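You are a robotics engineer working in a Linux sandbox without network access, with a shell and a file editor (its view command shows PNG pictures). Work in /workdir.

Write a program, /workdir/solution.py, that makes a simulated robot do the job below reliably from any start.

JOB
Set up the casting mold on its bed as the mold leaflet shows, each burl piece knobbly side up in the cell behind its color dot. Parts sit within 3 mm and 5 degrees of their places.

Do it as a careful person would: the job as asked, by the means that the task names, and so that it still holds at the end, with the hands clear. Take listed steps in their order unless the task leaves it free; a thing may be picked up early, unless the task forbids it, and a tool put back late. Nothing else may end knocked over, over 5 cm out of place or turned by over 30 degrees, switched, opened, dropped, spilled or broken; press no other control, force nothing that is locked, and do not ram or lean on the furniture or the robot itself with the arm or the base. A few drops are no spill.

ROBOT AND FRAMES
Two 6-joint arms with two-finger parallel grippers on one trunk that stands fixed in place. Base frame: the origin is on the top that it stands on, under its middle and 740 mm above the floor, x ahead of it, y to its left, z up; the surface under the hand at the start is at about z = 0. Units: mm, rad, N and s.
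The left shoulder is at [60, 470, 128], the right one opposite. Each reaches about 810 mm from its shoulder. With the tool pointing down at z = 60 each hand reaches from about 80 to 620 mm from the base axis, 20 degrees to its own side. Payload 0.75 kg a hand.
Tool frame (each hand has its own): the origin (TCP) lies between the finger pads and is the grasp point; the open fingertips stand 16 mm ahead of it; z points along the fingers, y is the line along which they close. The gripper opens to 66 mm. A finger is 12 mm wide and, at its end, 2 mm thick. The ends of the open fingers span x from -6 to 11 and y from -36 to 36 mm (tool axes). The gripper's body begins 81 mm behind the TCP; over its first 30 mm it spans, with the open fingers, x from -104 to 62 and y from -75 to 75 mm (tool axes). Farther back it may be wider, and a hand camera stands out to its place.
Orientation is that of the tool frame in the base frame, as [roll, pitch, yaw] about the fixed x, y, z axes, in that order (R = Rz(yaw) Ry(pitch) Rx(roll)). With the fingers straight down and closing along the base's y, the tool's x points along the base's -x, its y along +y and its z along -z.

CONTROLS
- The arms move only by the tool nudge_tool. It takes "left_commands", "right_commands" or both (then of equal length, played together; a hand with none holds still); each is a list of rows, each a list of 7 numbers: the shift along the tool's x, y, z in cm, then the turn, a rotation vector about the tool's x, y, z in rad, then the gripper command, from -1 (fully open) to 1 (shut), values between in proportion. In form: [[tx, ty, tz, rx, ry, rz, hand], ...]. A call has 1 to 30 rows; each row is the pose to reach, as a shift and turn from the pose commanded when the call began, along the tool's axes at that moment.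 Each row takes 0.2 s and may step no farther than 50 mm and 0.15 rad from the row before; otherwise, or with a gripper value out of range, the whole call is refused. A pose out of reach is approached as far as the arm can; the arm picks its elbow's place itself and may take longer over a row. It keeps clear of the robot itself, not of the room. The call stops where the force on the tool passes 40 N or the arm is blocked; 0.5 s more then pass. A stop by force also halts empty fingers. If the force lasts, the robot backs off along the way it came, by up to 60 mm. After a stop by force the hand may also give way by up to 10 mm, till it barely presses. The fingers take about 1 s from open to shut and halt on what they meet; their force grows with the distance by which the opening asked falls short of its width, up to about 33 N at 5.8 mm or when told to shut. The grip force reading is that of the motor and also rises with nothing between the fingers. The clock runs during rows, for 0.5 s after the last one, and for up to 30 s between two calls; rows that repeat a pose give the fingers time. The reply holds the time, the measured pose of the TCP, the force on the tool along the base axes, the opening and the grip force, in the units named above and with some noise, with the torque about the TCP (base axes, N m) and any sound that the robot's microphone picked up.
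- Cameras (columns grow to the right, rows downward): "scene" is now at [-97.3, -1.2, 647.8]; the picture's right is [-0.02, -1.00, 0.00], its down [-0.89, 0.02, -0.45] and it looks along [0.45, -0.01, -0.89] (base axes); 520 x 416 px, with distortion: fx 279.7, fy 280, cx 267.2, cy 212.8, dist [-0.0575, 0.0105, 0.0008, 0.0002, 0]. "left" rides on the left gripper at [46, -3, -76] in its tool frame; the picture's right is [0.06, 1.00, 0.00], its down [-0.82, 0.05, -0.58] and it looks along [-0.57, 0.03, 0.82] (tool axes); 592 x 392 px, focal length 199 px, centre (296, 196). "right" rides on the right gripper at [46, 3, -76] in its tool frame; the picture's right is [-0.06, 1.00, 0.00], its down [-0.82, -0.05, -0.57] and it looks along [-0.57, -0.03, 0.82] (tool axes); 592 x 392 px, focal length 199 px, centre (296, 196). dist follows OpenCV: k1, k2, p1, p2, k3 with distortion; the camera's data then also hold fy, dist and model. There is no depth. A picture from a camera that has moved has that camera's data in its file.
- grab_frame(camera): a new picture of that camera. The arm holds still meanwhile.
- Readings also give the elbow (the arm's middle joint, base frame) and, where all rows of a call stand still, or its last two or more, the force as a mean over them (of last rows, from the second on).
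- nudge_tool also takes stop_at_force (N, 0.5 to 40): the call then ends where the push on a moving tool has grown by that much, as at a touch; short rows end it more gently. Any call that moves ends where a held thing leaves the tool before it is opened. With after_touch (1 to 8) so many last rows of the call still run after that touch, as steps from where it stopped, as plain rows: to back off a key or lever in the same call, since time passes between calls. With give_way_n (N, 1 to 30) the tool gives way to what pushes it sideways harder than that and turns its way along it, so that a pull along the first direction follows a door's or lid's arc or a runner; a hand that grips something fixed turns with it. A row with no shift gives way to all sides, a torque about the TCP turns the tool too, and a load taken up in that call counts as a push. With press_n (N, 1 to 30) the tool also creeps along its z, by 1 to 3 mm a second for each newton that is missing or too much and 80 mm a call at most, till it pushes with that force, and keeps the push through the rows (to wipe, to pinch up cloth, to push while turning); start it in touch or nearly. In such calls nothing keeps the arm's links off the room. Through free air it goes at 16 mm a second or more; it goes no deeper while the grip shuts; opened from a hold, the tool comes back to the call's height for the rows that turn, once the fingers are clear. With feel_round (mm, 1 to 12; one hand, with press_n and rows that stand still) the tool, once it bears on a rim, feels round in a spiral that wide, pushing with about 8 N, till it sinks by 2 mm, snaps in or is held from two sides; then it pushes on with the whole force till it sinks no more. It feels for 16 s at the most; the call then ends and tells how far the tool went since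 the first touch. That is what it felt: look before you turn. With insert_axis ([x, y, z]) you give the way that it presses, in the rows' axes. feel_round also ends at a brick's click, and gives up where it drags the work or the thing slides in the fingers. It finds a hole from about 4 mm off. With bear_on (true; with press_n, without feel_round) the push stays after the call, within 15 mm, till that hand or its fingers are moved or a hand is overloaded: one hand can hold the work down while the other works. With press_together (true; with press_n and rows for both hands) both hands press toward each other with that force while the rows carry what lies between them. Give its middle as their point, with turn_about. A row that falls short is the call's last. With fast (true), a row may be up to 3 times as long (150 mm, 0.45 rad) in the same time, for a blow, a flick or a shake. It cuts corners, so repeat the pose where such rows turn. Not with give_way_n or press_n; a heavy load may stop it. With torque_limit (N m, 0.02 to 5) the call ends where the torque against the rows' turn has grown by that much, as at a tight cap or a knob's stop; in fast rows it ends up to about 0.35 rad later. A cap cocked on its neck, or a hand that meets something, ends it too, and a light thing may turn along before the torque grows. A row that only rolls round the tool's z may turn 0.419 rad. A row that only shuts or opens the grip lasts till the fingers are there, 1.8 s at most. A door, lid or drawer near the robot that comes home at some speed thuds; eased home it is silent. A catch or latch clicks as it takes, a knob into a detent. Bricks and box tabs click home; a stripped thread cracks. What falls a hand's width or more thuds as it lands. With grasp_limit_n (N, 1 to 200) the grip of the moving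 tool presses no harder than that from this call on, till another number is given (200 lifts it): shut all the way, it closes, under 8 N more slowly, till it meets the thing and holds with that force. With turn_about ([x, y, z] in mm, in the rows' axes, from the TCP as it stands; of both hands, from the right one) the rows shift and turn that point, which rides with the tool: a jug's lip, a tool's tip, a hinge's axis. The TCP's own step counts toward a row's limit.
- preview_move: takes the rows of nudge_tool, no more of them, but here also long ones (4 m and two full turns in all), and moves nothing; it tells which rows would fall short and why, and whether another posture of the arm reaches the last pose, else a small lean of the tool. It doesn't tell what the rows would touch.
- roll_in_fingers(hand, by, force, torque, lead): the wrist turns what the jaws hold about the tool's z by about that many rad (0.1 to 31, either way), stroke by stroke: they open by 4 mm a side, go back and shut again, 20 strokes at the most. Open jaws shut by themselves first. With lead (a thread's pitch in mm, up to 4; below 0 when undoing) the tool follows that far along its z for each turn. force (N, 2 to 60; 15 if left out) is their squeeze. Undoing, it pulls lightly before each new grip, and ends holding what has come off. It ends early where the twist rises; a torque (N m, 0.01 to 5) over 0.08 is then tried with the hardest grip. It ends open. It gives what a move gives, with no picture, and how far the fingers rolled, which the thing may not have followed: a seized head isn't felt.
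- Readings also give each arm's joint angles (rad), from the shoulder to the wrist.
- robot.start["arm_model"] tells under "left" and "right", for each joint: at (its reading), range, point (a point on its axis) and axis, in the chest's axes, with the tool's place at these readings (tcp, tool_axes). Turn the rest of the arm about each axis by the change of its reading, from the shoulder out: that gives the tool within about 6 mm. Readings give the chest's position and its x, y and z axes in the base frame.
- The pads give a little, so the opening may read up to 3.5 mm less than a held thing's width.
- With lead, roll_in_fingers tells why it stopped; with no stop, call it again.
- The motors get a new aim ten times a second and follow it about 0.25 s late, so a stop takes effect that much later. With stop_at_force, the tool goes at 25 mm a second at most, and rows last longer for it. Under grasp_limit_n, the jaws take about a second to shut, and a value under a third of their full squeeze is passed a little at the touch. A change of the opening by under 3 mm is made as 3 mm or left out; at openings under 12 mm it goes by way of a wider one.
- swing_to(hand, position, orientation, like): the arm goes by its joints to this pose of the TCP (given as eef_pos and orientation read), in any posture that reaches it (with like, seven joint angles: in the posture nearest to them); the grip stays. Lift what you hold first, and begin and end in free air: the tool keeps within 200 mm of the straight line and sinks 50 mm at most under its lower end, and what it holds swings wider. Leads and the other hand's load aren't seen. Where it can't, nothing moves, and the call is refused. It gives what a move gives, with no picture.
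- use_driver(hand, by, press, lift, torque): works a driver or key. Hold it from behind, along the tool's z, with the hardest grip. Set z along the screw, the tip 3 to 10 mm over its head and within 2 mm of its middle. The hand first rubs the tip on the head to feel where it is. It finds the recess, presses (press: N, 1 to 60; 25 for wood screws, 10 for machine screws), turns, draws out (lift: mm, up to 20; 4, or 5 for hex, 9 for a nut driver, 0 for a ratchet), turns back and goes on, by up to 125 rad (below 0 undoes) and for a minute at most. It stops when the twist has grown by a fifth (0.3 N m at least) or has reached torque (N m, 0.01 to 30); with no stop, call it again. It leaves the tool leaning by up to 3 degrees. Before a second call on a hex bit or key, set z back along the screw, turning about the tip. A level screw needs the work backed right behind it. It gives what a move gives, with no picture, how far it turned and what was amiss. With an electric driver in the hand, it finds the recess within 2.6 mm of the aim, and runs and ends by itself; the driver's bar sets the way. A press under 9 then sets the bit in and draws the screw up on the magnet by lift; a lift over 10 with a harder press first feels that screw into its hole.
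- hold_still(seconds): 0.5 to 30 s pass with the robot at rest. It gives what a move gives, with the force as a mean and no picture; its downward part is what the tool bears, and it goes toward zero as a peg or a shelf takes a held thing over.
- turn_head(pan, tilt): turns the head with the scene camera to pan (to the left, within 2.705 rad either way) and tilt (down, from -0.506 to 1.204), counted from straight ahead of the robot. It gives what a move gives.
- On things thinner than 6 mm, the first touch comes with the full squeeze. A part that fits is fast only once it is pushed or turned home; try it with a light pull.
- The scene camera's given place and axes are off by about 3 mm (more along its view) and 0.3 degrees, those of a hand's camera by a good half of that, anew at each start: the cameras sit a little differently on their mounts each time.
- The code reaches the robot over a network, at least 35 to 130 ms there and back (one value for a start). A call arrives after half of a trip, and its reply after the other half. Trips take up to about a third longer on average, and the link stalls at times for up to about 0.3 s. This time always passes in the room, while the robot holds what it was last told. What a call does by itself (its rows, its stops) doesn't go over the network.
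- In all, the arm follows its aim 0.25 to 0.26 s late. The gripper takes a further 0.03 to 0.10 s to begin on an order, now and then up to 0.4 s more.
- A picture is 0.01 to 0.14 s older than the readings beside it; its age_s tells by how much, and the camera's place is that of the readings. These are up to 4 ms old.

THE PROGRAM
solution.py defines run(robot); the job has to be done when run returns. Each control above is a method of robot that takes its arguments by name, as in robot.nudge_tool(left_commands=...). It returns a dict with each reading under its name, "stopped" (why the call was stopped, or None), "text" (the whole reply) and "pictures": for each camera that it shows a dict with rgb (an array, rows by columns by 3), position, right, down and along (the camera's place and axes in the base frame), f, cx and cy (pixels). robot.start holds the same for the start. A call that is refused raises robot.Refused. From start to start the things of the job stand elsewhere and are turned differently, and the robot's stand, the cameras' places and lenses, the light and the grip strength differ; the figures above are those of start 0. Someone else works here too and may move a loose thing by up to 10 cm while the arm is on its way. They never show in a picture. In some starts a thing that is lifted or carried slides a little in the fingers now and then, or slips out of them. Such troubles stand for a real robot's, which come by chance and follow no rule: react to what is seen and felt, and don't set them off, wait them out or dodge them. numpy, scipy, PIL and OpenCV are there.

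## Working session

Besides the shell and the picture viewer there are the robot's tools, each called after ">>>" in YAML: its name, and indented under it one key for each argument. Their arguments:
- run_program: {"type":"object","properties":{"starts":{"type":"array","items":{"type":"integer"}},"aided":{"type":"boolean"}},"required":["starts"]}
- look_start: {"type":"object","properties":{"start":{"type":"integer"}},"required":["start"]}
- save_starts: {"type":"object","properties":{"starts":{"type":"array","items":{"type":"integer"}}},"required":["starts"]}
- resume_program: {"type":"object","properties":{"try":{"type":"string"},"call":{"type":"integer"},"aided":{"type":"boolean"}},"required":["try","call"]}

Start 0 reads:
time: 0.0
left_eef_pos: [336.7, 102.9, 210.0]
left_orientation: [3.128, -0.012, 3.138]
left_wrist_force: [0.4, 1.4, -0.5]
left_moment: [-0.04, -0.02, -0.01]
left_finger_gap: 66.0
left_gripper_force: 0.1
left_joint angles: [0.925, 0.372, 0.0, 1.119, 0.002, 1.669, 0.92]
left_elbow: [158.9, 339.1, 386.0]
right_eef_pos: [308.2, -172.7, 277.3]
right_orientation: [-3.131, -0.009, -3.134]
right_wrist_force: [0.5, 0.5, 0.1]
right_moment: [0.02, 0.0, 0.03]
right_finger_gap: 66.0
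right_gripper_force: 0.0
right_joint angles: [0.874, 0.122, 0.0, 1.251, 0.0, 1.782, 0.867]
right_elbow: [121.8, -396.9, 418.9]
chest position: [-0.2, -0.0, 128.0]
chest axes: [[1.0, 0.0004, 0.0], [-0.0004, 1.0, 0.0], [0.0, 0.0, 1.0]]
head pan, tilt: [-0.019, 1.105]
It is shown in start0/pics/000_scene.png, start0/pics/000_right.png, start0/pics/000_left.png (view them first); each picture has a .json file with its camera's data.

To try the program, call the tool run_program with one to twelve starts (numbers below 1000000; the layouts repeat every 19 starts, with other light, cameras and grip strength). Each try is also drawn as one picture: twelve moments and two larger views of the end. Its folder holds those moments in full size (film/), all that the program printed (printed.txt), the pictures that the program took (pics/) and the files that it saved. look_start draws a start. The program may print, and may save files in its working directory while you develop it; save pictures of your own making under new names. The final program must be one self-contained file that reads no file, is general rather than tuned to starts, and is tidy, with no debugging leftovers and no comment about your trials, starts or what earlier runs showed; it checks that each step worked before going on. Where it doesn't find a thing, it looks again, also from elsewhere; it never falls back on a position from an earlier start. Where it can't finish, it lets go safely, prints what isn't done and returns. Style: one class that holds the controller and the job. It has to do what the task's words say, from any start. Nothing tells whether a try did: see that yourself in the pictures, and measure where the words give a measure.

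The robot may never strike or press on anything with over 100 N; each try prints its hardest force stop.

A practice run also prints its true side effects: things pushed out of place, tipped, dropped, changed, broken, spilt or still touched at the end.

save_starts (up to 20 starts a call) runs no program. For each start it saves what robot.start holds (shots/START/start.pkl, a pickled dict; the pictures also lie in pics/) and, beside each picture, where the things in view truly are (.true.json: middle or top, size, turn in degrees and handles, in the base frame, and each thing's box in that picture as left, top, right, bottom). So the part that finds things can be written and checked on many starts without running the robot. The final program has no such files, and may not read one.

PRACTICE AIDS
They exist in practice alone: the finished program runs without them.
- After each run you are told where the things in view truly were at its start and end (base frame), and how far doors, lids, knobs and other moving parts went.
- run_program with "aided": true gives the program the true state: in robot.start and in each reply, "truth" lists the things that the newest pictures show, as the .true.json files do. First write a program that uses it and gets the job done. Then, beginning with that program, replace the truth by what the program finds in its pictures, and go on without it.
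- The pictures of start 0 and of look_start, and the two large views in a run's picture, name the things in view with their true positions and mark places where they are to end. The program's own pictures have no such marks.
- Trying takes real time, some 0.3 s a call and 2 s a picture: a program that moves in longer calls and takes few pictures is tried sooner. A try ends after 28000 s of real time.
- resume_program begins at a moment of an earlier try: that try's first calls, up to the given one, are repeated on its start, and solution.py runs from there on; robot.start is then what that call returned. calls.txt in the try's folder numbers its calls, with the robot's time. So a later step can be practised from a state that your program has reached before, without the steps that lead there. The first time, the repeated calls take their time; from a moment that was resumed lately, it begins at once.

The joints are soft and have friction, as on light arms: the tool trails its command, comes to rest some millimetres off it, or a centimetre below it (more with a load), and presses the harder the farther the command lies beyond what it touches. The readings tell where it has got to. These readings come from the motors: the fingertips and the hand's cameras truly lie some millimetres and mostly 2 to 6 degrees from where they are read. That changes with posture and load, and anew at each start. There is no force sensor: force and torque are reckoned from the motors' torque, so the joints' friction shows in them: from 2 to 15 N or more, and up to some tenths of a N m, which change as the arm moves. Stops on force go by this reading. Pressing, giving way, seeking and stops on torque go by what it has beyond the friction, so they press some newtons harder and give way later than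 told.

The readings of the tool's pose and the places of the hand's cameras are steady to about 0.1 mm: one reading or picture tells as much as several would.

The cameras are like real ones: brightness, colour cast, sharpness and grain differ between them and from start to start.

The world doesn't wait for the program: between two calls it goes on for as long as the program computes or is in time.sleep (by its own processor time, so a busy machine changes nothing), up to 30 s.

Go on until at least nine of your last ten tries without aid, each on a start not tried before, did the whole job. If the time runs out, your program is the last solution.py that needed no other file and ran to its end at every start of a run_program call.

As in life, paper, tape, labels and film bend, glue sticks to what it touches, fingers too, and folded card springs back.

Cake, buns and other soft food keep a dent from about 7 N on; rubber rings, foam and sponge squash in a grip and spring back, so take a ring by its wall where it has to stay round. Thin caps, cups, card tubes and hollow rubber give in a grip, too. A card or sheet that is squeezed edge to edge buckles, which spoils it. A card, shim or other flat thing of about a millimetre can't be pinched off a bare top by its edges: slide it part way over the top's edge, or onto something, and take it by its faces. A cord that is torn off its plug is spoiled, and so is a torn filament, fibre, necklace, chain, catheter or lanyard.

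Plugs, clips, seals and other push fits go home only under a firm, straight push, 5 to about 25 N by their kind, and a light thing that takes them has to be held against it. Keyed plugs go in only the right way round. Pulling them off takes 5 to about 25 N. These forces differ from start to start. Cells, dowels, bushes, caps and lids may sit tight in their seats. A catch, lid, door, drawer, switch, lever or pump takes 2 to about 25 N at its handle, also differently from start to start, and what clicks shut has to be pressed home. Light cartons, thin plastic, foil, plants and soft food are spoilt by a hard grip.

```bash
cd /workdir; ls -laR . | head -50; cat start0/pics/*.json; nproc; free -g; python3 -V
```

```text
.:
total 16
drwxr-xr-x  4 agent agent 4096 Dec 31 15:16 .
drwxr-xr-x 22 root  root  4096 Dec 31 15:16 ..
drwxr-xr-x  2 agent agent 4096 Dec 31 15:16 pics
drwxr-xr-x  3 agent agent 4096 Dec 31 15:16 start0

./pics:
total 8
drwxr-xr-x 2 agent agent 4096 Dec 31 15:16 .
drwxr-xr-x 4 agent agent 4096 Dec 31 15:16 ..

./start0:
total 12
drwxr-xr-x 3 agent agent 4096 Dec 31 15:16 .
drwxr-xr-x 4 agent agent 4096 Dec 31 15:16 ..
drwxr-xr-x 2 agent agent 4096 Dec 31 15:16 pics

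./start0/pics:
total 1008
drwxr-xr-x 2 agent agent   4096 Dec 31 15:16 .
drwxr-xr-x 3 agent agent   4096 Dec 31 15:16 ..
-rw-r--r-- 1 agent agent    192 Jan  1  1970 000_left.json
-rw-r--r-- 1 agent agent 349408 Jan  1  1970 000_left.png
-rw-r--r-- 1 agent agent    198 Jan  1  1970 000_right.json
-rw-r--r-- 1 agent agent 328384 Jan  1  1970 000_right.png
-rw-r--r-- 1 agent agent    273 Jan  1  1970 000_scene.json
-rw-r--r-- 1 agent agent 323874 Jan  1  1970 000_scene.png
{"position": [291.8, 98.7, 286.8], "right": [-0.0568, 0.9982, 0.015], "down": [0.8233, 0.0383, 0.5663], "along": [0.5647, 0.0445, -0.8241], "f": 198.7, "cx": 296.0, "cy": 196.0, "age_s": 0.12}{"position": [263.0, -170.2, 354.0], "right": [0.0527, 0.9985, -0.0105], "down": [0.8218, -0.0374, 0.5684], "along": [0.5673, -0.0387, -0.8226], "f": 198.7, "cx": 296.0, "cy": 196.0, "age_s": 0.117}{"position": [-97.3, -1.2, 647.8], "right": [-0.0192, -0.9998, 0.0], "down": [-0.8934, 0.0172, -0.4489], "along": [0.4488, -0.0086, -0.8936], "f": 279.7, "cx": 267.2, "cy": 212.8, "fy": 280.0, "dist": [-0.0575, 0.0105, 0.0008, 0.0002, 0], "model": "radial", "age_s": 0.133}2
               total        used        free      shared  buff/cache   available
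Mem:               3           0           3           0           0           3
Swap:              0           0           0
Python 3.13.15
```

View /workdir/start0/pics/000_scene.png

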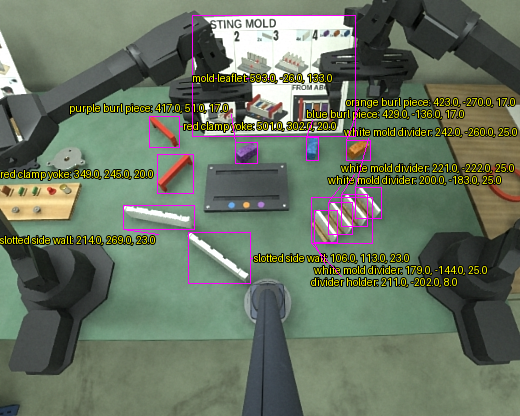

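View /workdir/start0/pics/000_left.png

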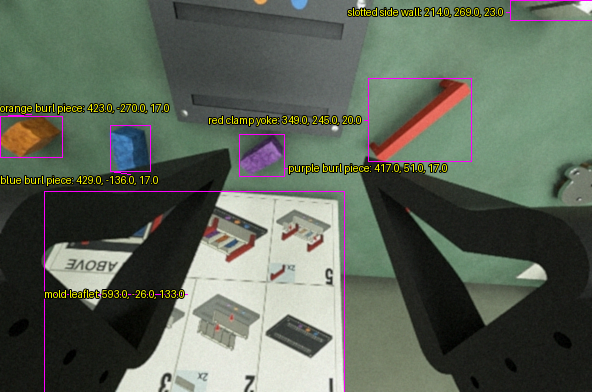

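View /workdir/start0/pics/000_right.png

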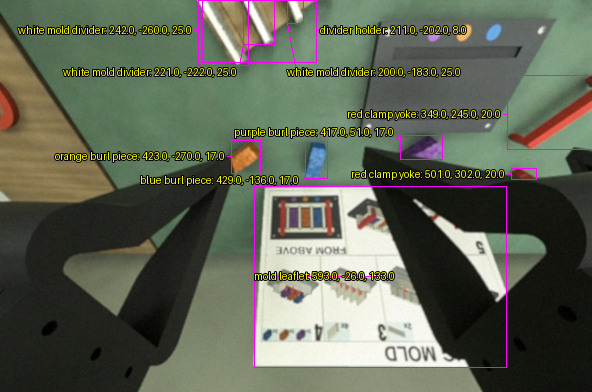

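>>> save_starts:
  starts: [0,1,2,3,4,5,6,7,8,9,10,11,12,13,14,15,16,17,18]

```text
shots/0: start.pkl, pics/000_scene.true.json, pics/000_right.true.json, pics/000_left.true.json
shots/1: start.pkl, pics/000_scene.true.json, pics/000_right.true.json, pics/000_left.true.json
shots/2: start.pkl, pics/000_scene.true.json, pics/000_right.true.json, pics/000_left.true.json
shots/3: start.pkl, pics/000_scene.true.json, pics/000_right.true.json, pics/000_left.true.json
shots/4: start.pkl, pics/000_scene.true.json, pics/000_right.true.json, pics/000_left.true.json
shots/5: start.pkl, pics/000_scene.true.json, pics/000_right.true.json, pics/000_left.true.json
shots/6: start.pkl, pics/000_scene.true.json, pics/000_right.true.json, pics/000_left.true.json
shots/7: start.pkl, pics/000_scene.true.json, pics/000_right.true.json, pics/000_left.true.json
shots/8: start.pkl, pics/000_scene.true.json, pics/000_right.true.json, pics/000_left.true.json
shots/9: start.pkl, pics/000_scene.true.json, pics/000_right.true.json, pics/000_left.true.json
shots/10: start.pkl, pics/000_scene.true.json, pics/000_right.true.json, pics/000_left.true.json
shots/11: start.pkl, pics/000_scene.true.json, pics/000_right.true.json, pics/000_left.true.json
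shots/12: start.pkl, pics/000_scene.true.json, pics/000_right.true.json, pics/000_left.true.json
shots/13: start.pkl, pics/000_scene.true.json, pics/000_right.true.json, pics/000_left.true.json
shots/14: start.pkl, pics/000_scene.true.json, pics/000_right.true.json, pics/000_left.true.json
shots/15: start.pkl, pics/000_scene.true.json, pics/000_right.true.json, pics/000_left.true.json
shots/16: start.pkl, pics/000_scene.true.json, pics/000_right.true.json, pics/000_left.true.json
shots/17: start.pkl, pics/000_scene.true.json, pics/000_right.true.json, pics/000_left.true.json
shots/18: start.pkl, pics/000_scene.true.json, pics/000_right.true.json, pics/000_left.true.json
```

```bash
cd /workdir; ls -R shots | head -40; cat shots/0/pics/*scene*.true.json; python3 -c "
import pickle
d=pickle.load(open('shots/0/start.pkl','rb'))
for k,v in d.items():
    if k!='pictures': print(k,':',v)
for k,v in d['pictures'].items(): print(k,{a:(b if a!='rgb' else b.shape) for a,b in v.items()})
"; pip list 2>/dev/null
```

```text
shots:
0
1
10
11
12
13
14
15
16
17
18
2
3
4
5
6
7
8
9

shots/0:
pics
start.pkl

shots/0/pics:
000_left.json
000_left.png
000_left.true.json
000_right.json
000_right.png
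000_right.true.json
000_scene.json
000_scene.png
000_scene.true.json

shots/1:
pics
start.pkl

{"time_s": 0.0, "things": [{"name": "slotted side wall", "centre": [106.0, 113.0, 23.0], "size": [170.0, 12.0, 46.0], "yaw": -127.0, "tilt": 0, "foot_top_z": [0.0, 46.0], "box": [188, 232, 250, 283]}, {"name": "red clamp yoke", "centre": [501.0, 302.0, 20.0], "size": [14.0, 114.0, 40.0], "yaw": 134.0, "tilt": 0, "foot_top_z": [0.0, 40.0], "box": [149, 116, 179, 147]}, {"name": "slotted side wall", "centre": [214.0, 269.0, 23.0], "size": [170.0, 12.0, 46.0], "yaw": -102.0, "tilt": 0, "foot_top_z": [0.0, 46.0], "box": [123, 205, 194, 229]}, {"name": "red clamp yoke", "centre": [349.0, 245.0, 20.0], "size": [14.0, 114.0, 40.0], "yaw": -125.0, "tilt": 0, "foot_top_z": [0.0, 40.0], "box": [157, 154, 193, 193]}, {"name": "white mold divider", "centre": [179.0, -144.0, 25.0], "size": [8.0, 77.0, 40.0], "yaw": -61.0, "tilt": 0, "foot_top_z": [5.0, 45.0], "box": [314, 210, 337, 242]}, {"name": "white mold divider", "centre": [200.0, -183.0, 25.0], "size": [8.0, 77.0, 40.0], "yaw": -61.0, "tilt": 0, "foot_top_z": [5.0, 45.0], "box": [328, 202, 352, 234]}, {"name": "white mold divider", "centre": [221.0, -222.0, 25.0], "size": [8.0, 77.0, 40.0], "yaw": -61.0, "tilt": 0, "foot_top_z": [5.0, 45.0], "box": [341, 194, 367, 226]}, {"name": "white mold divider", "centre": [242.0, -260.0, 25.0], "size": [8.0, 77.0, 40.0], "yaw": -61.0, "tilt": 0, "foot_top_z": [5.0, 45.0], "box": [355, 187, 381, 218]}, {"name": "blue burl piece", "centre": [429.0, -136.0, 17.0], "size": [25.0, 58.0, 33.0], "yaw": -101.0, "tilt": 0, "foot_top_z": [0.0, 33.0], "box": [306, 137, 318, 160]}, {"name": "orange burl piece", "centre": [423.0, -270.0, 17.0], "size": [25.0, 58.0, 33.0], "yaw": -146.0, "tilt": 0, "foot_top_z":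 [0.0, 33.0], "box": [346, 140, 370, 160]}, {"name": "purple burl piece", "centre": [417.0, 51.0, 17.0], "size": [25.0, 58.0, 33.0], "yaw": -141.0, "tilt": 0, "foot_top_z": [0.0, 33.0], "box": [235, 142, 257, 163]}, {"name": "divider holder", "centre": [211.0, -202.0, 8.0], "size": [170.0, 60.0, 15.0], "yaw": -61.0, "tilt": 0, "foot_top_z": [0.0, 15.0], "box": [311, 197, 372, 243]}, {"name": "mold leaflet", "centre": [593.0, -26.0, 133.0], "size": [420.0, 193.0, 265.0], "yaw": -90.0, "tilt": 0, "foot_top_z": [0.0, 265.0], "box": [192, 15, 355, 136]}]}stopped : None
text : time: 0.0
left_eef_pos: [336.7, 102.9, 210.0]
left_orientation: [3.128, -0.012, 3.138]
left_wrist_force: [0.4, 1.4, -0.5]
left_moment: [-0.04, -0.02, -0.01]
left_finger_gap: 66.0
left_gripper_force: 0.1
left_joint angles: [0.925, 0.372, 0.0, 1.119, 0.002, 1.669, 0.92]
left_elbow: [158.9, 339.1, 386.0]
right_eef_pos: [308.2, -172.7, 277.3]
right_orientation: [-3.131, -0.009, -3.134]
right_wrist_force: [0.5, 0.5, 0.1]
right_moment: [0.02, 0.0, 0.03]
right_finger_gap: 66.0
right_gripper_force: 0.0
right_joint angles: [0.874, 0.122, 0.0, 1.251, 0.0, 1.782, 0.867]
right_elbow: [121.8, -396.9, 418.9]
chest position: [-0.2, -0.0, 128.0]
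chest axes: [[1.0, 0.0004, 0.0], [-0.0004, 1.0, 0.0], [0.0, 0.0, 1.0]]
head pan, tilt: [-0.019, 1.105]
time : 0.0
left_eef_pos : [336.7, 102.9, 210.0]
left_orientation : [3.128, -0.012, 3.138]
left_wrist_force : [0.4, 1.4, -0.5]
left_moment : [-0.04, -0.02, -0.01]
left_finger_gap : 66.0
left_gripper_force : 0.1
left_joint angles : [0.925, 0.372, 0.0, 1.119, 0.002, 1.669, 0.92]
left_elbow : [158.9, 339.1, 386.0]
right_eef_pos : [308.2, -172.7, 277.3]
right_orientation : [-3.131, -0.009, -3.134]
right_wrist_force : [0.5, 0.5, 0.1]
right_moment : [0.02, 0.0, 0.03]
right_finger_gap : 66.0
right_gripper_force : 0.0
right_joint angles : [0.874, 0.122, 0.0, 1.251, 0.0, 1.782, 0.867]
right_elbow : [121.8, -396.9, 418.9]
chest position : [-0.2, -0.0, 128.0]
chest axes : [[1.0, 0.0004, 0.0], [-0.0004, 1.0, 0.0], [0.0, 0.0, 1.0]]
head pan, tilt : [-0.019, 1.105]
arm_model : {'left': {'at': [0.92468, 0.37193, 0.0, 1.11928, 0.0014, 1.66923, 0.91979], 'range': [[-3.05433, 3.05433], [-1.81514, 1.22173], [0.0, 0.0], [0.03491, 3.10669], [-3.05433, 3.05433], [-1.8326, 2.19911], [-3.05433, 3.05433]], 'point': [[60.0, 470.0, -48.0], [60.0, 470.0, 0.0], [60.0, 470.0, 0.0], [159.0, 338.6, 257.9], [279.1, 179.4, 273.8], [339.1, 99.9, 281.7], [337.8, 101.4, 177.0]], 'axis': [[0.0, 0.0, -1.0], [0.7985, 0.602, 0.0], [0.0, 0.0, 0.0], [0.7985, 0.602, 0.0], [-0.6001, 0.7959, -0.0795], [0.7985, 0.602, -0.0013], [0.0125, -0.0143, 0.9998]], 'slides': [False, False, False, False, False, False, False], 'tcp': [336.7, 102.7, 82.0], 'tool_axes': [[-0.9999, 0.0041, 0.0117], [0.0043, 0.9999, 0.0143], [-0.0117, 0.0143, -0.9998]]}, 'right': {'at': [0.87476, 0.12217, 0.0, 1.25158, 0.0007, 1.78181, 0.86813], 'range': [[-3.05433, 3.05433], [-1.81514, 1.22173], [0.0, 0.0], [0.03491, 3.10669], [-3.05433, 3.05433],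 [-1.8326, 2.19911], [-3.05433, 3.05433]], 'point': [[60.0, -470.0, -48.0], [60.0, -470.0, 0.0], [60.0, -470.0, 0.0], [121.3, -396.6, 290.5], [247.1, -246.1, 329.7], [310.0, -170.8, 349.3], [309.0, -171.9, 244.5]], 'axis': [[0.0, 0.0, 1.0], [-0.7674, 0.6412, 0.0], [0.0, 0.0, 0.0], [-0.7674, 0.6412, 0.0], [0.6288, 0.7525, 0.1957], [-0.7674, 0.6411, 0.0007], [-0.0095, -0.0102, -0.9999]], 'slides': [False, False, False, False, False, False, False], 'tcp': [308.2, -172.9, 149.5], 'tool_axes': [[-0.9999, -0.0059, 0.0087], [-0.006, 0.9999, -0.0102], [-0.0087, -0.0102, -0.9999]]}}
scene {'position': array([-97.3,  -1.2, 647.8]), 'right': array([-0.0192, -0.9998,  0.    ]), 'down': array([-0.8934,  0.0172, -0.4489]), 'along': array([ 0.4488, -0.0086, -0.8936]), 'f': 279.7, 'cx': 267.2, 'cy': 212.8, 'fy': 280.0, 'dist': array([-0.0575,  0.0105,  0.0008,  0.0002,  0.    ]), 'model': 'radial', 'age_s': 0.133, 'rgb': (416, 520, 3)}
right {'position': array([ 263. , -170.2,  354. ]), 'right': array([ 0.0527,  0.9985, -0.0105]), 'down': array([ 0.8218, -0.0374,  0.5684]), 'along': array([ 0.5673, -0.0387, -0.8226]), 'f': 198.7, 'cx': 296.0, 'cy': 196.0, 'age_s': 0.117, 'rgb': (392, 592, 3)}
left {'position': array([291.8,  98.7, 286.8]), 'right': array([-0.0568,  0.9982,  0.015 ]), 'down': array([0.8233, 0.0383, 0.5663]), 'along': array([ 0.5647,  0.0445, -0.8241]), 'f': 198.7, 'cx': 296.0, 'cy': 196.0, 'age_s': 0.12, 'rgb': (392, 592, 3)}
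```

```bash
cd /workdir; mkdir -p tmp; python3 -c "
from PIL import Image
for g in range(3):
    W=Image.new('RGB',(520*3,416*3))
    for i in range(9):
        s=g*9+i
        if s>18: break
        W.paste(Image.open(f'shots/{s}/pics/000_scene.png'),(520*(i%3),416*(i//3)))
    W.save(f'tmp/m{g}.png')
"
```

```text
(no output)
```

View /workdir/tmp/m0.png

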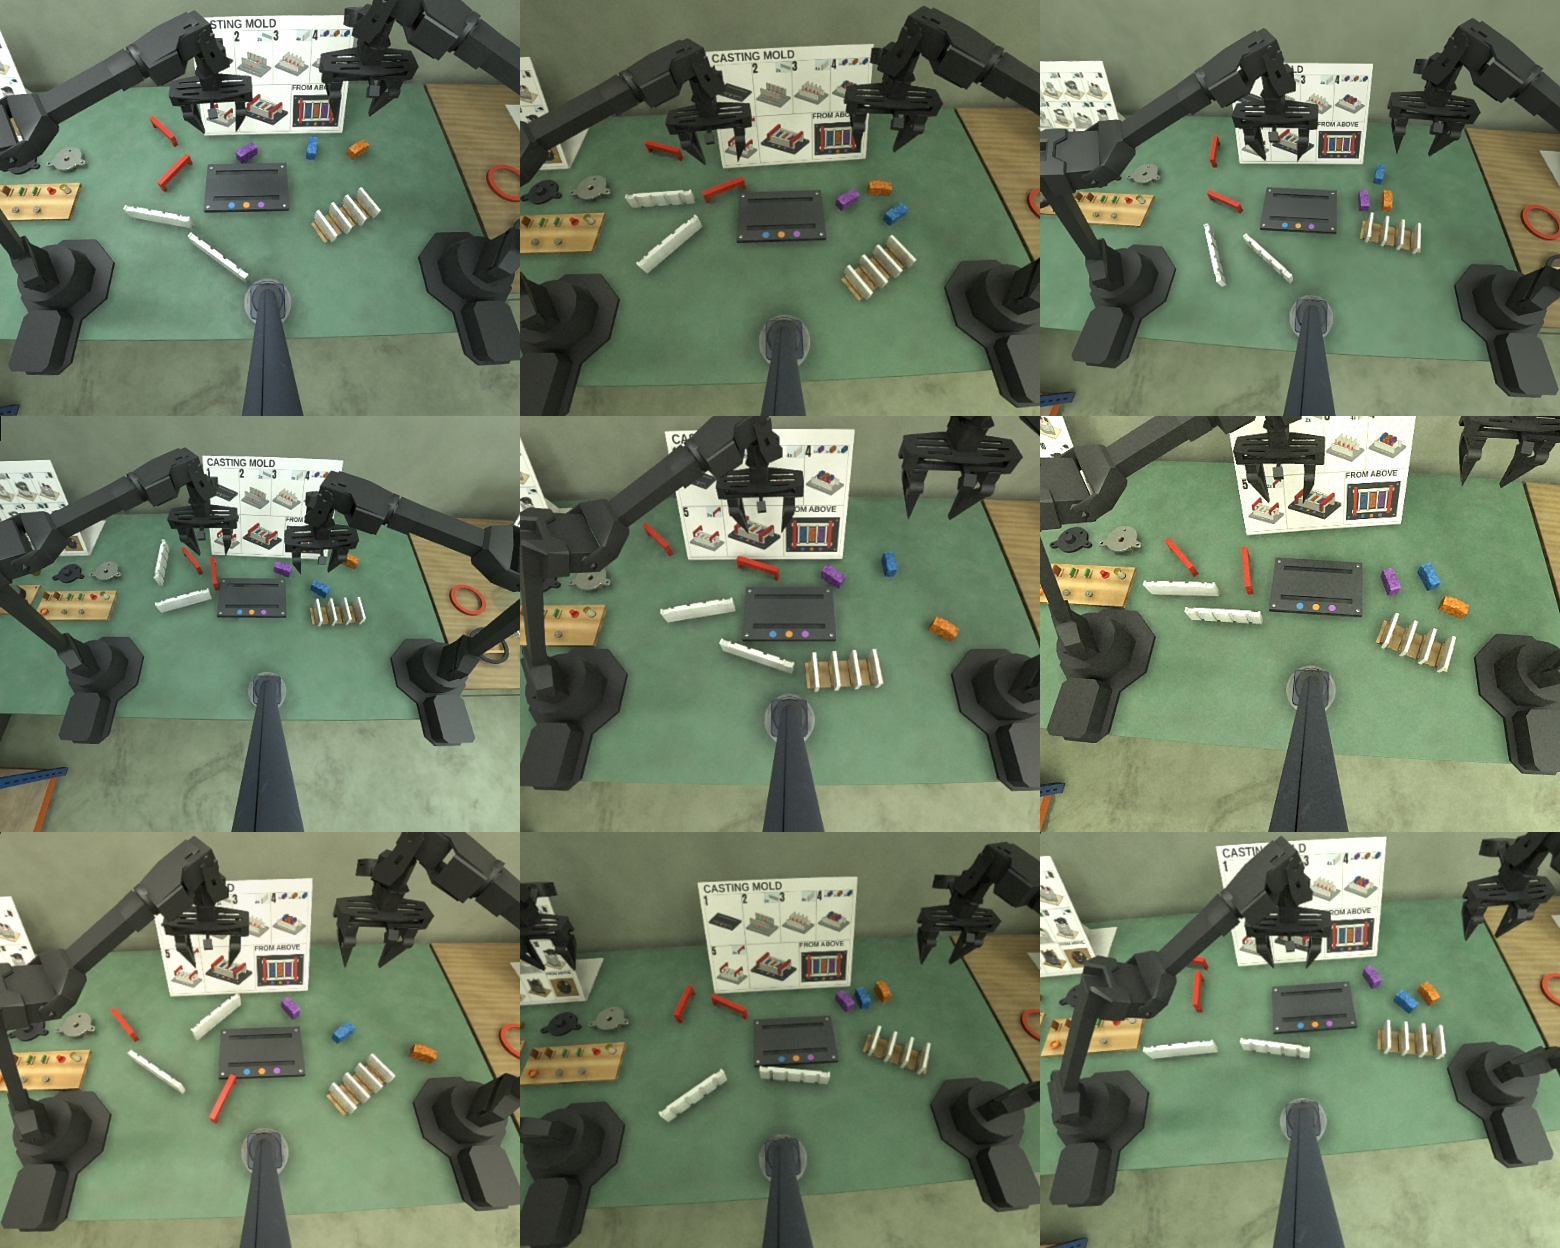

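View /workdir/tmp/m1.png

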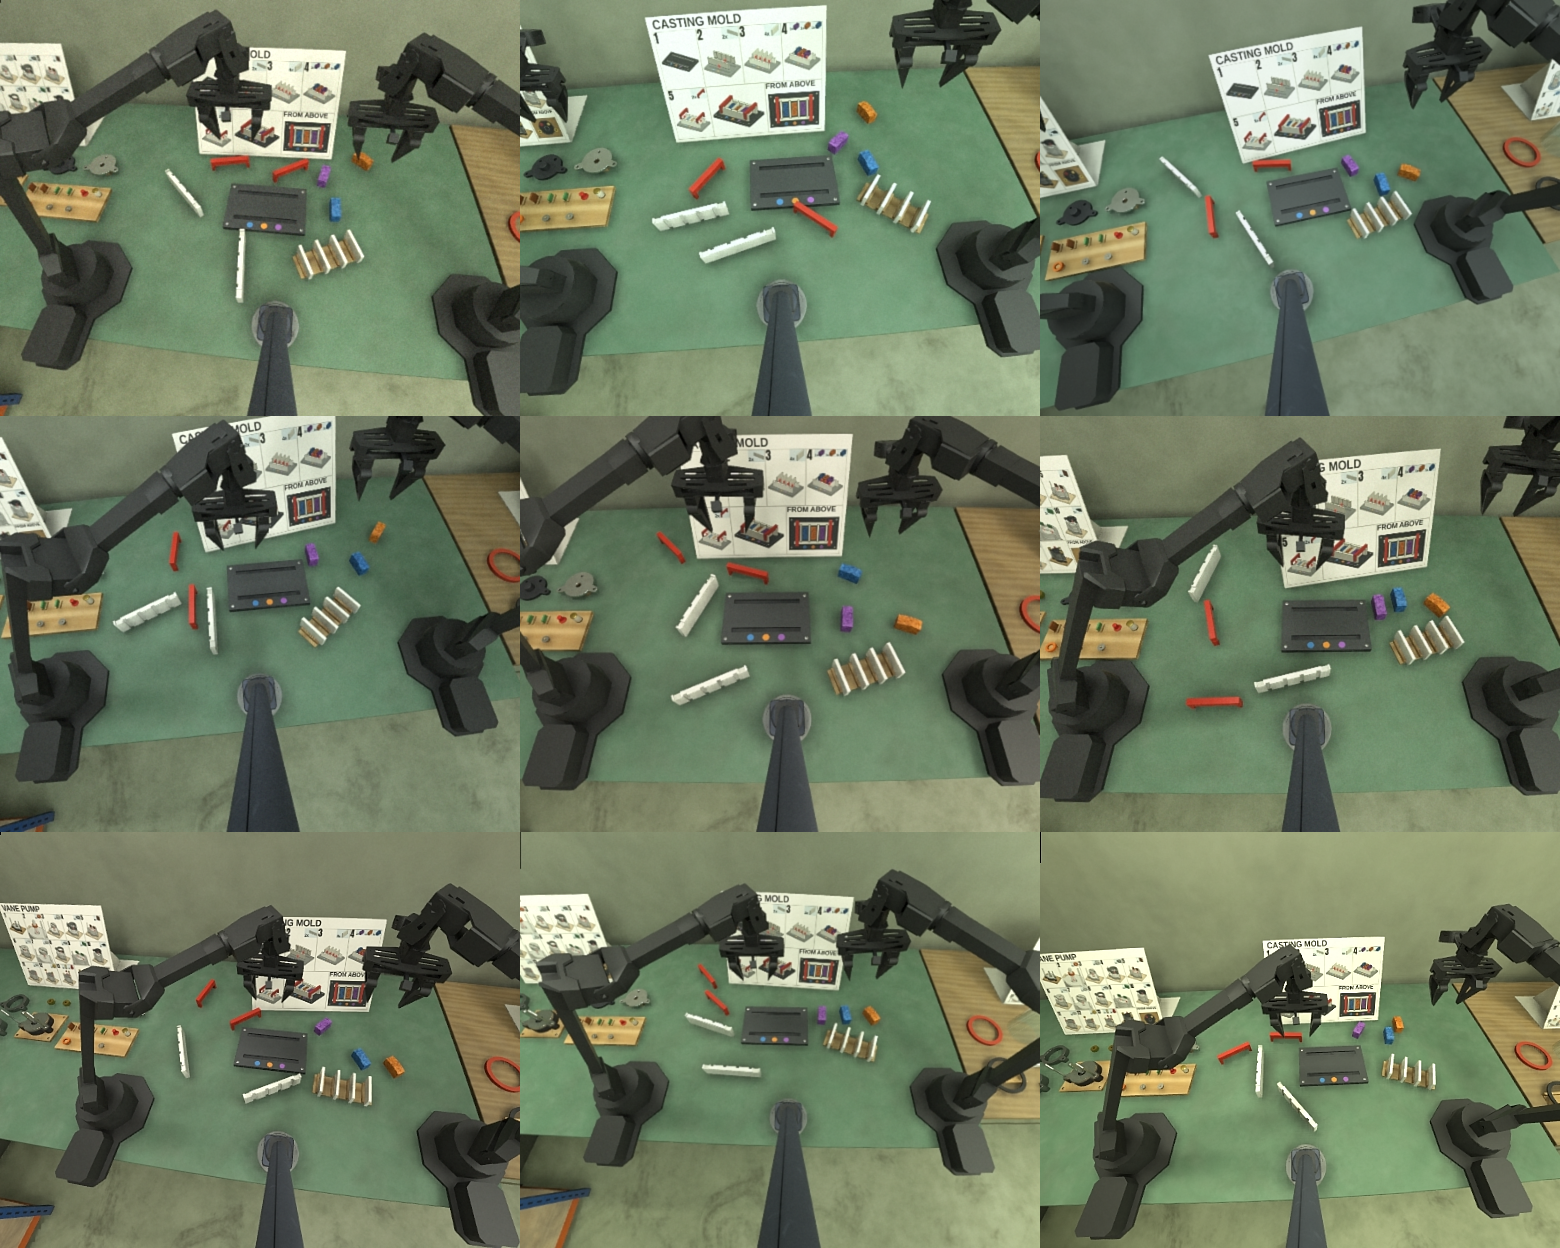

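```bash
cd /workdir; python3 -c "
import json,pickle
for s in range(19):
    d=json.load(open(f'shots/{s}/pics/000_scene.true.json'))
    p=pickle.load(open(f'shots/{s}/start.pkl','rb'))
    o=[]
    for t in d['things']:
        n=t['name']
        k={'slotted side wall':'W','red clamp yoke':'Y','blue burl piece':'b','orange burl piece':'o','purple burl piece':'p','divider holder':'H','mold leaflet':'L'}.get(n)
        if k: o.append(f\"{k}({t['centre'][0]:.0f},{t['centre'][1]:.0f},{t['yaw']:.0f})\")
    sc=p['pictures']['scene']
    print(s,' '.join(o))
    print('     cam',sc['position'],sc['f'],sc['rgb'].shape,p['head pan, tilt'],'L',p['left_eef_pos'],'R',p['right_eef_pos'],p['pictures']['left']['f'],p['pictures']['left']['rgb'].shape,p['chest position'])
"
```

```text
0 W(106,113,-127) Y(501,302,134) W(214,269,-102) Y(349,245,-125) b(429,-136,-101) o(423,-270,-146) p(417,51,-141) H(211,-202,-61) L(593,-26,-90)
     cam [-97.3  -1.2 647.8] 279.7 (416, 520, 3) [-0.019, 1.105] L [336.7, 102.9, 210.0] R [308.2, -172.7, 277.3] 198.7 (392, 592, 3) [-0.2, -0.0, 128.0]
1 W(228,264,-44) Y(539,343,159) W(360,315,93) Y(384,149,-156) b(295,-294,34) o(378,-269,174) p(344,-177,-148) H(152,-221,-58) L(583,-40,-87)
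     cam [-90.9  -2.3 654.2] 293.6 (416, 520, 3) [-0.033, 1.007] L [331.9, 117.0, 210.5] R [301.1, -184.3, 263.6] 198.7 (392, 592, 3) [0.1, -0.0, 128.1]
2 W(144,266,-154) Y(313,278,-22) W(143,122,52) Y(519,361,98) b(452,-198,-103) o(349,-212,85) p(346,-141,-89) H(236,-215,-101) L(589,65,-87)
     cam [-92.3   4.  652.8] 253.5 (416, 520, 3) [0.061, 1.03] L [277.5, 77.6, 269.4] R [297.8, -190.3, 288.9] 198.7 (392, 592, 3) [0.0, -0.2, 128.0]
3 W(443,374,-177) Y(452,270,128) W(284,268,-72) Y(394,182,102) b(336,-175,144) o(459,-294,150) p(417,-52,-26) H(246,-223,-86) L(580,-9,-93)
     cam [-9.980e+01  4.000e-01  6.456e+02] 227.8 (416, 520, 3) [0.007, 1.141] L [322.8, 140.9, 210.6] R [264.4, -113.4, 211.1] 198.7 (392, 592, 3) [0.0, -0.2, 127.9]
4 W(258,218,-79) Y(487,367,-46) W(139,72,-109) Y(384,81,159) b(402,-266,-88) o(210,-369,146) p(360,-114,143) L(523,65,-90) H(106,-122,-87)
     cam [-9.860e+01 -3.000e-01  6.466e+02] 298.2 (416, 520, 3) [-0.005, 1.124] L [348.6, 48.9, 209.6] R [275.5, -222.2, 319.1] 198.7 (392, 592, 3) [0.2, 0.1, 128.0]
5 W(221,323,-88) Y(312,347,136) W(157,208,90) Y(283,174,103) b(300,-275,-68) o(220,-328,159) p(278,-178,-73) L(532,5,-81) H(122,-231,-111)
     cam [-104.2    3.9  642.2] 294.7 (416, 520, 3) [0.07, 1.201] L [344.2, 74.1, 209.9] R [324.2, -264.2, 295.7] 198.7 (392, 592, 3) [0.1, 0.0, 128.2]
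6 W(203,266,-125) Y(127,93,66) W(368,120,-45) Y(353,382,131) b(302,-227,-147) o(229,-429,156) p(393,-88,-58) L(561,62,-89) H(151,-243,-56)
     cam [-93.5  -2.6 651.4] 275.7 (416, 520, 3) [-0.038, 1.049] L [340.8, 90.8, 253.2] R [292.2, -199.1, 300.5] 198.7 (392, 592, 3) [0.0, 0.1, 127.9]
7 W(195,-41,81) Y(447,259,-104) W(159,201,126) Y(426,129,148) b(435,-265,99) o(457,-333,102) p(428,-209,-65)
     cam [-92.3  -4.6 652.9] 280.7 (416, 520, 3) [-0.068, 1.028] L [395.7, 469.4, 243.0] R [350.8, -361.1, 247.9] 198.7 (392, 592, 3) [0.1, 0.0, 128.1]
8 W(184,54,77) Y(491,306,163) W(201,290,-88) Y(378,263,92) b(297,-304,-53) o(319,-374,-71) p(388,-226,-71) H(178,-291,-101) L(571,-50,-89)
     cam [-99.8  -4.9 645.8] 275.3 (416, 520, 3) [-0.082, 1.138] L [288.0, -6.6, 209.0] R [307.1, -396.8, 248.0] 198.7 (392, 592, 3) [-0.2, 0.1, 127.9]
9 W(132,93,6) Y(450,175,-168) W(328,287,-134) Y(438,-10,32) b(316,-139,-89) o(504,-229,141) p(429,-109,76) H(180,-120,-66) L(599,79,-88)
     cam [-92.4   6.8 652.9] 275.0 (416, 520, 3) [0.101, 1.026] L [331.8, 120.5, 259.5] R [308.0, -171.3, 250.3] 198.7 (392, 592, 3) [-0.0, -0.0, 128.0]
10 W(138,87,-74) Y(327,167,52) W(220,199,101) Y(192,-91,-41) b(346,-251,-73) o(526,-284,115) p(420,-183,-136)
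     cam [-98.   -4.9 647.4] 291.8 (416, 520, 3) [-0.079, 1.112] L [395.3, 469.2, 203.0] R [314.2, -275.0, 303.6] 198.7 (392, 592, 3) [-0.0, 0.1, 127.8]
11 W(401,259,36) Y(376,-17,168) W(153,67,-158) Y(247,175,92) b(240,-320,-92) o(262,-418,144) p(326,-249,-77)
     cam [-99.8 -14.4 647.1] 250.8 (416, 520, 3) [-0.234, 1.117] L [396.6, 469.8, 287.9] R [265.7, -355.9, 293.6] 198.7 (392, 592, 3) [0.0, 0.0, 128.0]
12 W(205,103,2) Y(443,207,-94) W(246,270,114) Y(252,153,-89) b(347,-321,-73) o(458,-408,52) p(392,-189,-87) H(187,-201,-53) L(576,-67,-79)
     cam [-101.7   -6.4  644.3] 267.7 (416, 520, 3) [-0.108, 1.164] L [288.4, 8.8, 209.6] R [322.3, -266.3, 287.7] 198.7 (392, 592, 3) [-0.0, -0.1, 127.9]
13 W(76,167,113) Y(486,335,-47) W(287,224,-23) Y(387,104,-18) b(388,-176,152) o(229,-305,-21) p(246,-152,-97) L(555,48,-89) H(111,-185,-73)
     cam [-9.760e+01 -3.000e-01  6.475e+02] 284.7 (416, 520, 3) [-0.005, 1.11] L [333.6, 114.0, 247.9] R [358.0, -212.9, 211.5] 198.7 (392, 592, 3) [0.0, 0.1, 128.0]
14 W(110,30,104) Y(261,238,-74) W(420,277,-14) Y(57,201,2) b(327,-248,92) o(309,-348,-54) p(304,-192,94) L(508,-133,-80) H(203,-299,-73)
     cam [-95.8  -1.3 649.2] 284.8 (416, 520, 3) [-0.019, 1.084] L [288.7, 0.7, 209.2] R [369.0, -388.3, 282.6] 198.7 (392, 592, 3) [0.0, -0.2, 128.0]
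15 W(258,325,23) Y(513,320,-105) W(169,32,119) Y(410,153,39) b(301,-228,-60) o(286,-327,-62) p(414,-110,-131) L(584,-59,-84) H(199,-170,-96)
     cam [-90.8   8.9 654.8] 237.4 (416, 520, 3) [0.129, 0.998] L [346.0, 64.8, 209.4] R [293.5, -196.6, 288.7] 198.7 (392, 592, 3) [-0.0, 0.0, 128.0]
16 W(294,270,-109) Y(515,323,-50) W(133,171,-93) Y(389,263,137) b(350,-190,-83) o(350,-281,-63) p(347,-109,-95) H(238,-199,-109) L(580,24,-93)
     cam [-96.7   1.5 648.3] 220.0 (416, 520, 3) [0.024, 1.098] L [338.4, 96.8, 209.9] R [308.4, -170.7, 247.4] 198.7 (392, 592, 3) [-0.1, 0.1, 127.9]
17 W(288,138,2) Y(363,232,29) W(162,22,38) Y(423,55,176) b(417,-321,83) o(470,-371,-94) p(449,-216,-124) H(259,-351,-110) L(600,-93,-89)
     cam [-86.3  -3.4 659.6] 225.2 (416, 520, 3) [-0.047, 0.932] L [288.6, 4.2, 209.7] R [323.6, -375.3, 280.7] 198.7 (392, 592, 3) [-0.1, -0.0, 127.9]
18 W(62,205,105) Y(299,423,95) W(322,328,-9) Y(195,238,157) b(362,-204,9) o(359,-301,56) p(314,-89,-69) L(510,-1,-89) H(214,-209,-103)
     cam [-97.8   6.2 647.6] 266.2 (416, 520, 3) [0.099, 1.108] L [324.3, 138.2, 264.5] R [327.4, -132.6, 249.0] 198.7 (392, 592, 3) [-0.2, -0.0, 128.0]
```

>>> look_start:
  start: 7

```text
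time: 0.0
left_eef_pos: [395.7, 469.4, 243.0]
left_orientation: [3.14, -0.014, 3.141]
left_wrist_force: [-0.4, 0.9, -0.2]
left_moment: [0.01, -0.03, 0.01]
left_finger_gap: 66.1
left_gripper_force: 0.0
left_joint angles: [0.003, -0.068, 0.0, 1.6, -0.002, 1.625, 0.002]
left_elbow: [98.9, 470.1, 430.8]
right_eef_pos: [350.8, -361.1, 247.9]
right_orientation: [-3.136, -0.012, -3.14]
right_wrist_force: [-1.0, 1.0, 0.5]
right_moment: [0.01, -0.02, 0.0]
right_finger_gap: 66.1
right_gripper_force: 0.0
right_joint angles: [0.36, -0.152, 0.0, 1.676, -0.002, 1.632, 0.356]
right_elbow: [73.0, -465.0, 434.0]
chest position: [0.1, 0.0, 128.1]
chest axes: [[1.0, 0.0, 0.0], [0.0, 1.0, 0.0], [0.0, 0.0, 1.0]]
head pan, tilt: [-0.068, 1.028]
pictures: runs/002_start7/pics/000_scene.png, runs/002_start7/pics/000_right.png, runs/002_start7/pics/000_left.png
```

View /workdir/runs/002_start7/pics/000_scene.png

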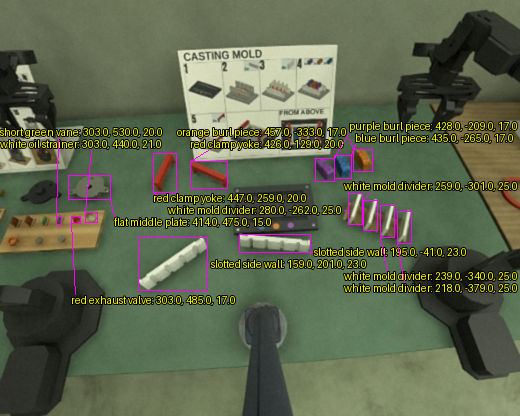

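```bash
cd /workdir; python3 -c "
from PIL import Image
a=Image.open('shots/10/pics/000_scene.png').crop((115,0,315,150)).resize((1200,900),Image.LANCZOS); a.save('tmp/a.png')
"; ls runs runs/*
```

```text
runs:
002_start7

runs/002_start7:
pics
```

View /workdir/tmp/a.png

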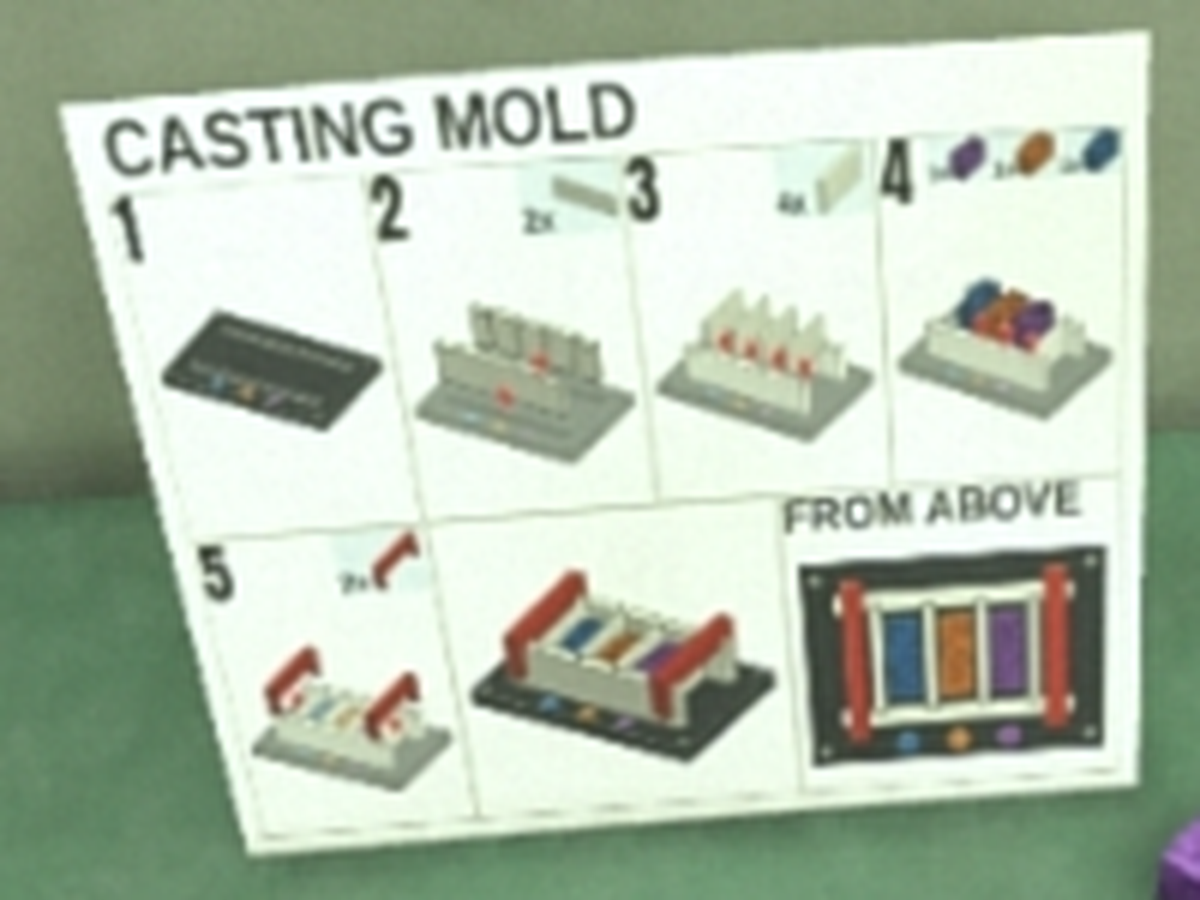

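```bash
cd /workdir
cat > solution.py <<'EOF'
import numpy as np, pickle, os, sys, time
from scipy.spatial.transform import Rotation as Rot
def RR(o): return Rot.from_euler('xyz',o).as_matrix()
DOWN=RR([np.pi,0,np.pi])
def Rz(a): return Rot.from_euler('z',a,degrees=True).as_matrix()
def Ry(a): return Rot.from_euler('y',a,degrees=True).as_matrix()
def run(robot):
    print(os.getcwd(), os.listdir('.'), sys.path, os.cpu_count())
    log=[]
    st={'r':robot.start}
    def rec(r,tag):
        st['r']=r; log.append((tag,r)); return r
    def go(h,p,R,g=-1,n=1):
        for k in range(n):
            r=st['r']; p0=np.array(r[h+'_eef_pos']); R0=RR(r[h+'_orientation'])
            d=R0.T@(np.array(p)-p0); w=Rot.from_matrix(R0.T@R).as_rotvec()
            m=int(max(1,np.ceil(np.linalg.norm(d)/30),np.ceil(np.linalg.norm(w)/0.12)))
            rows=[list(d*(i+1)/m/10)+list(w*(i+1)/m)+[g] for i in range(m)]
            t=time.time()
            r=rec(robot.nudge_tool(**{h+'_commands':rows}),'go')
            e=np.array(r[h+'_eef_pos'])-p
            print(h,'err',e.round(1),np.degrees(Rot.from_matrix(RR(r[h+'_orientation'])@R.T).as_rotvec()).round(2),r[h+'_wrist_force'],r['stopped'],list(r['pictures']),r['time'])
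    def pic(h,tag):
        return rec(robot.grab_frame(camera=h),tag)
    go('left',[250,300,250],DOWN)
    print(st['r']['text']); print(st['r'].keys())
    go('right',[250,-300,250],DOWN)
    r=pic('scene','scene'); print(r['text']); print(r.get('truth'))
    print(robot.preview_move(left_commands=[[0,0,5,0,0,0,-1]])['text'])
    print(robot.preview_move(left_commands=[[-70,0,5,0,0,0,-1]])['text'])
    for p,yaw in [((270,50,140),0),((270,50,70),0),((300,50,45),0),((290,50,70),-90),((290,90,45),-90),((290,50,70),90)]:
        go('left',p,Rz(yaw)@DOWN,n=3); pic('left','bed')
    go('left',(290,50,160),DOWN)
    go('left',(380,30,200),Ry(-20)@DOWN,n=2); pic('left','leaflet')
    go('left',(420,30,150),Ry(-30)@DOWN,n=2); pic('left','leaflet')
    go('left',(420,-70,150),Ry(-30)@DOWN,n=2); pic('left','leaflet')
    go('left',(290,50,160),DOWN)
    for p,yaw in [((200,269,90),-12),((214,269,75),78),((214,269,75),-102),((349,245,75),-35),((349,245,75),55)]:
        go('left',p,Rz(yaw)@DOWN,n=2); pic('left','part')
    go('left',(250,300,250),DOWN)
    for p,yaw in [((211,-202,90),29),((211,-202,80),-61),((429,-136,60),-11),((429,-136,60),79),((423,-270,60),34)]:
        go('right',p,Rz(yaw)@DOWN,n=2); pic('right','part')
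    go('right',(250,-300,250),DOWN)
    pickle.dump(log,open('log.pkl','wb'))
EOF
```

```text
(no output)
```

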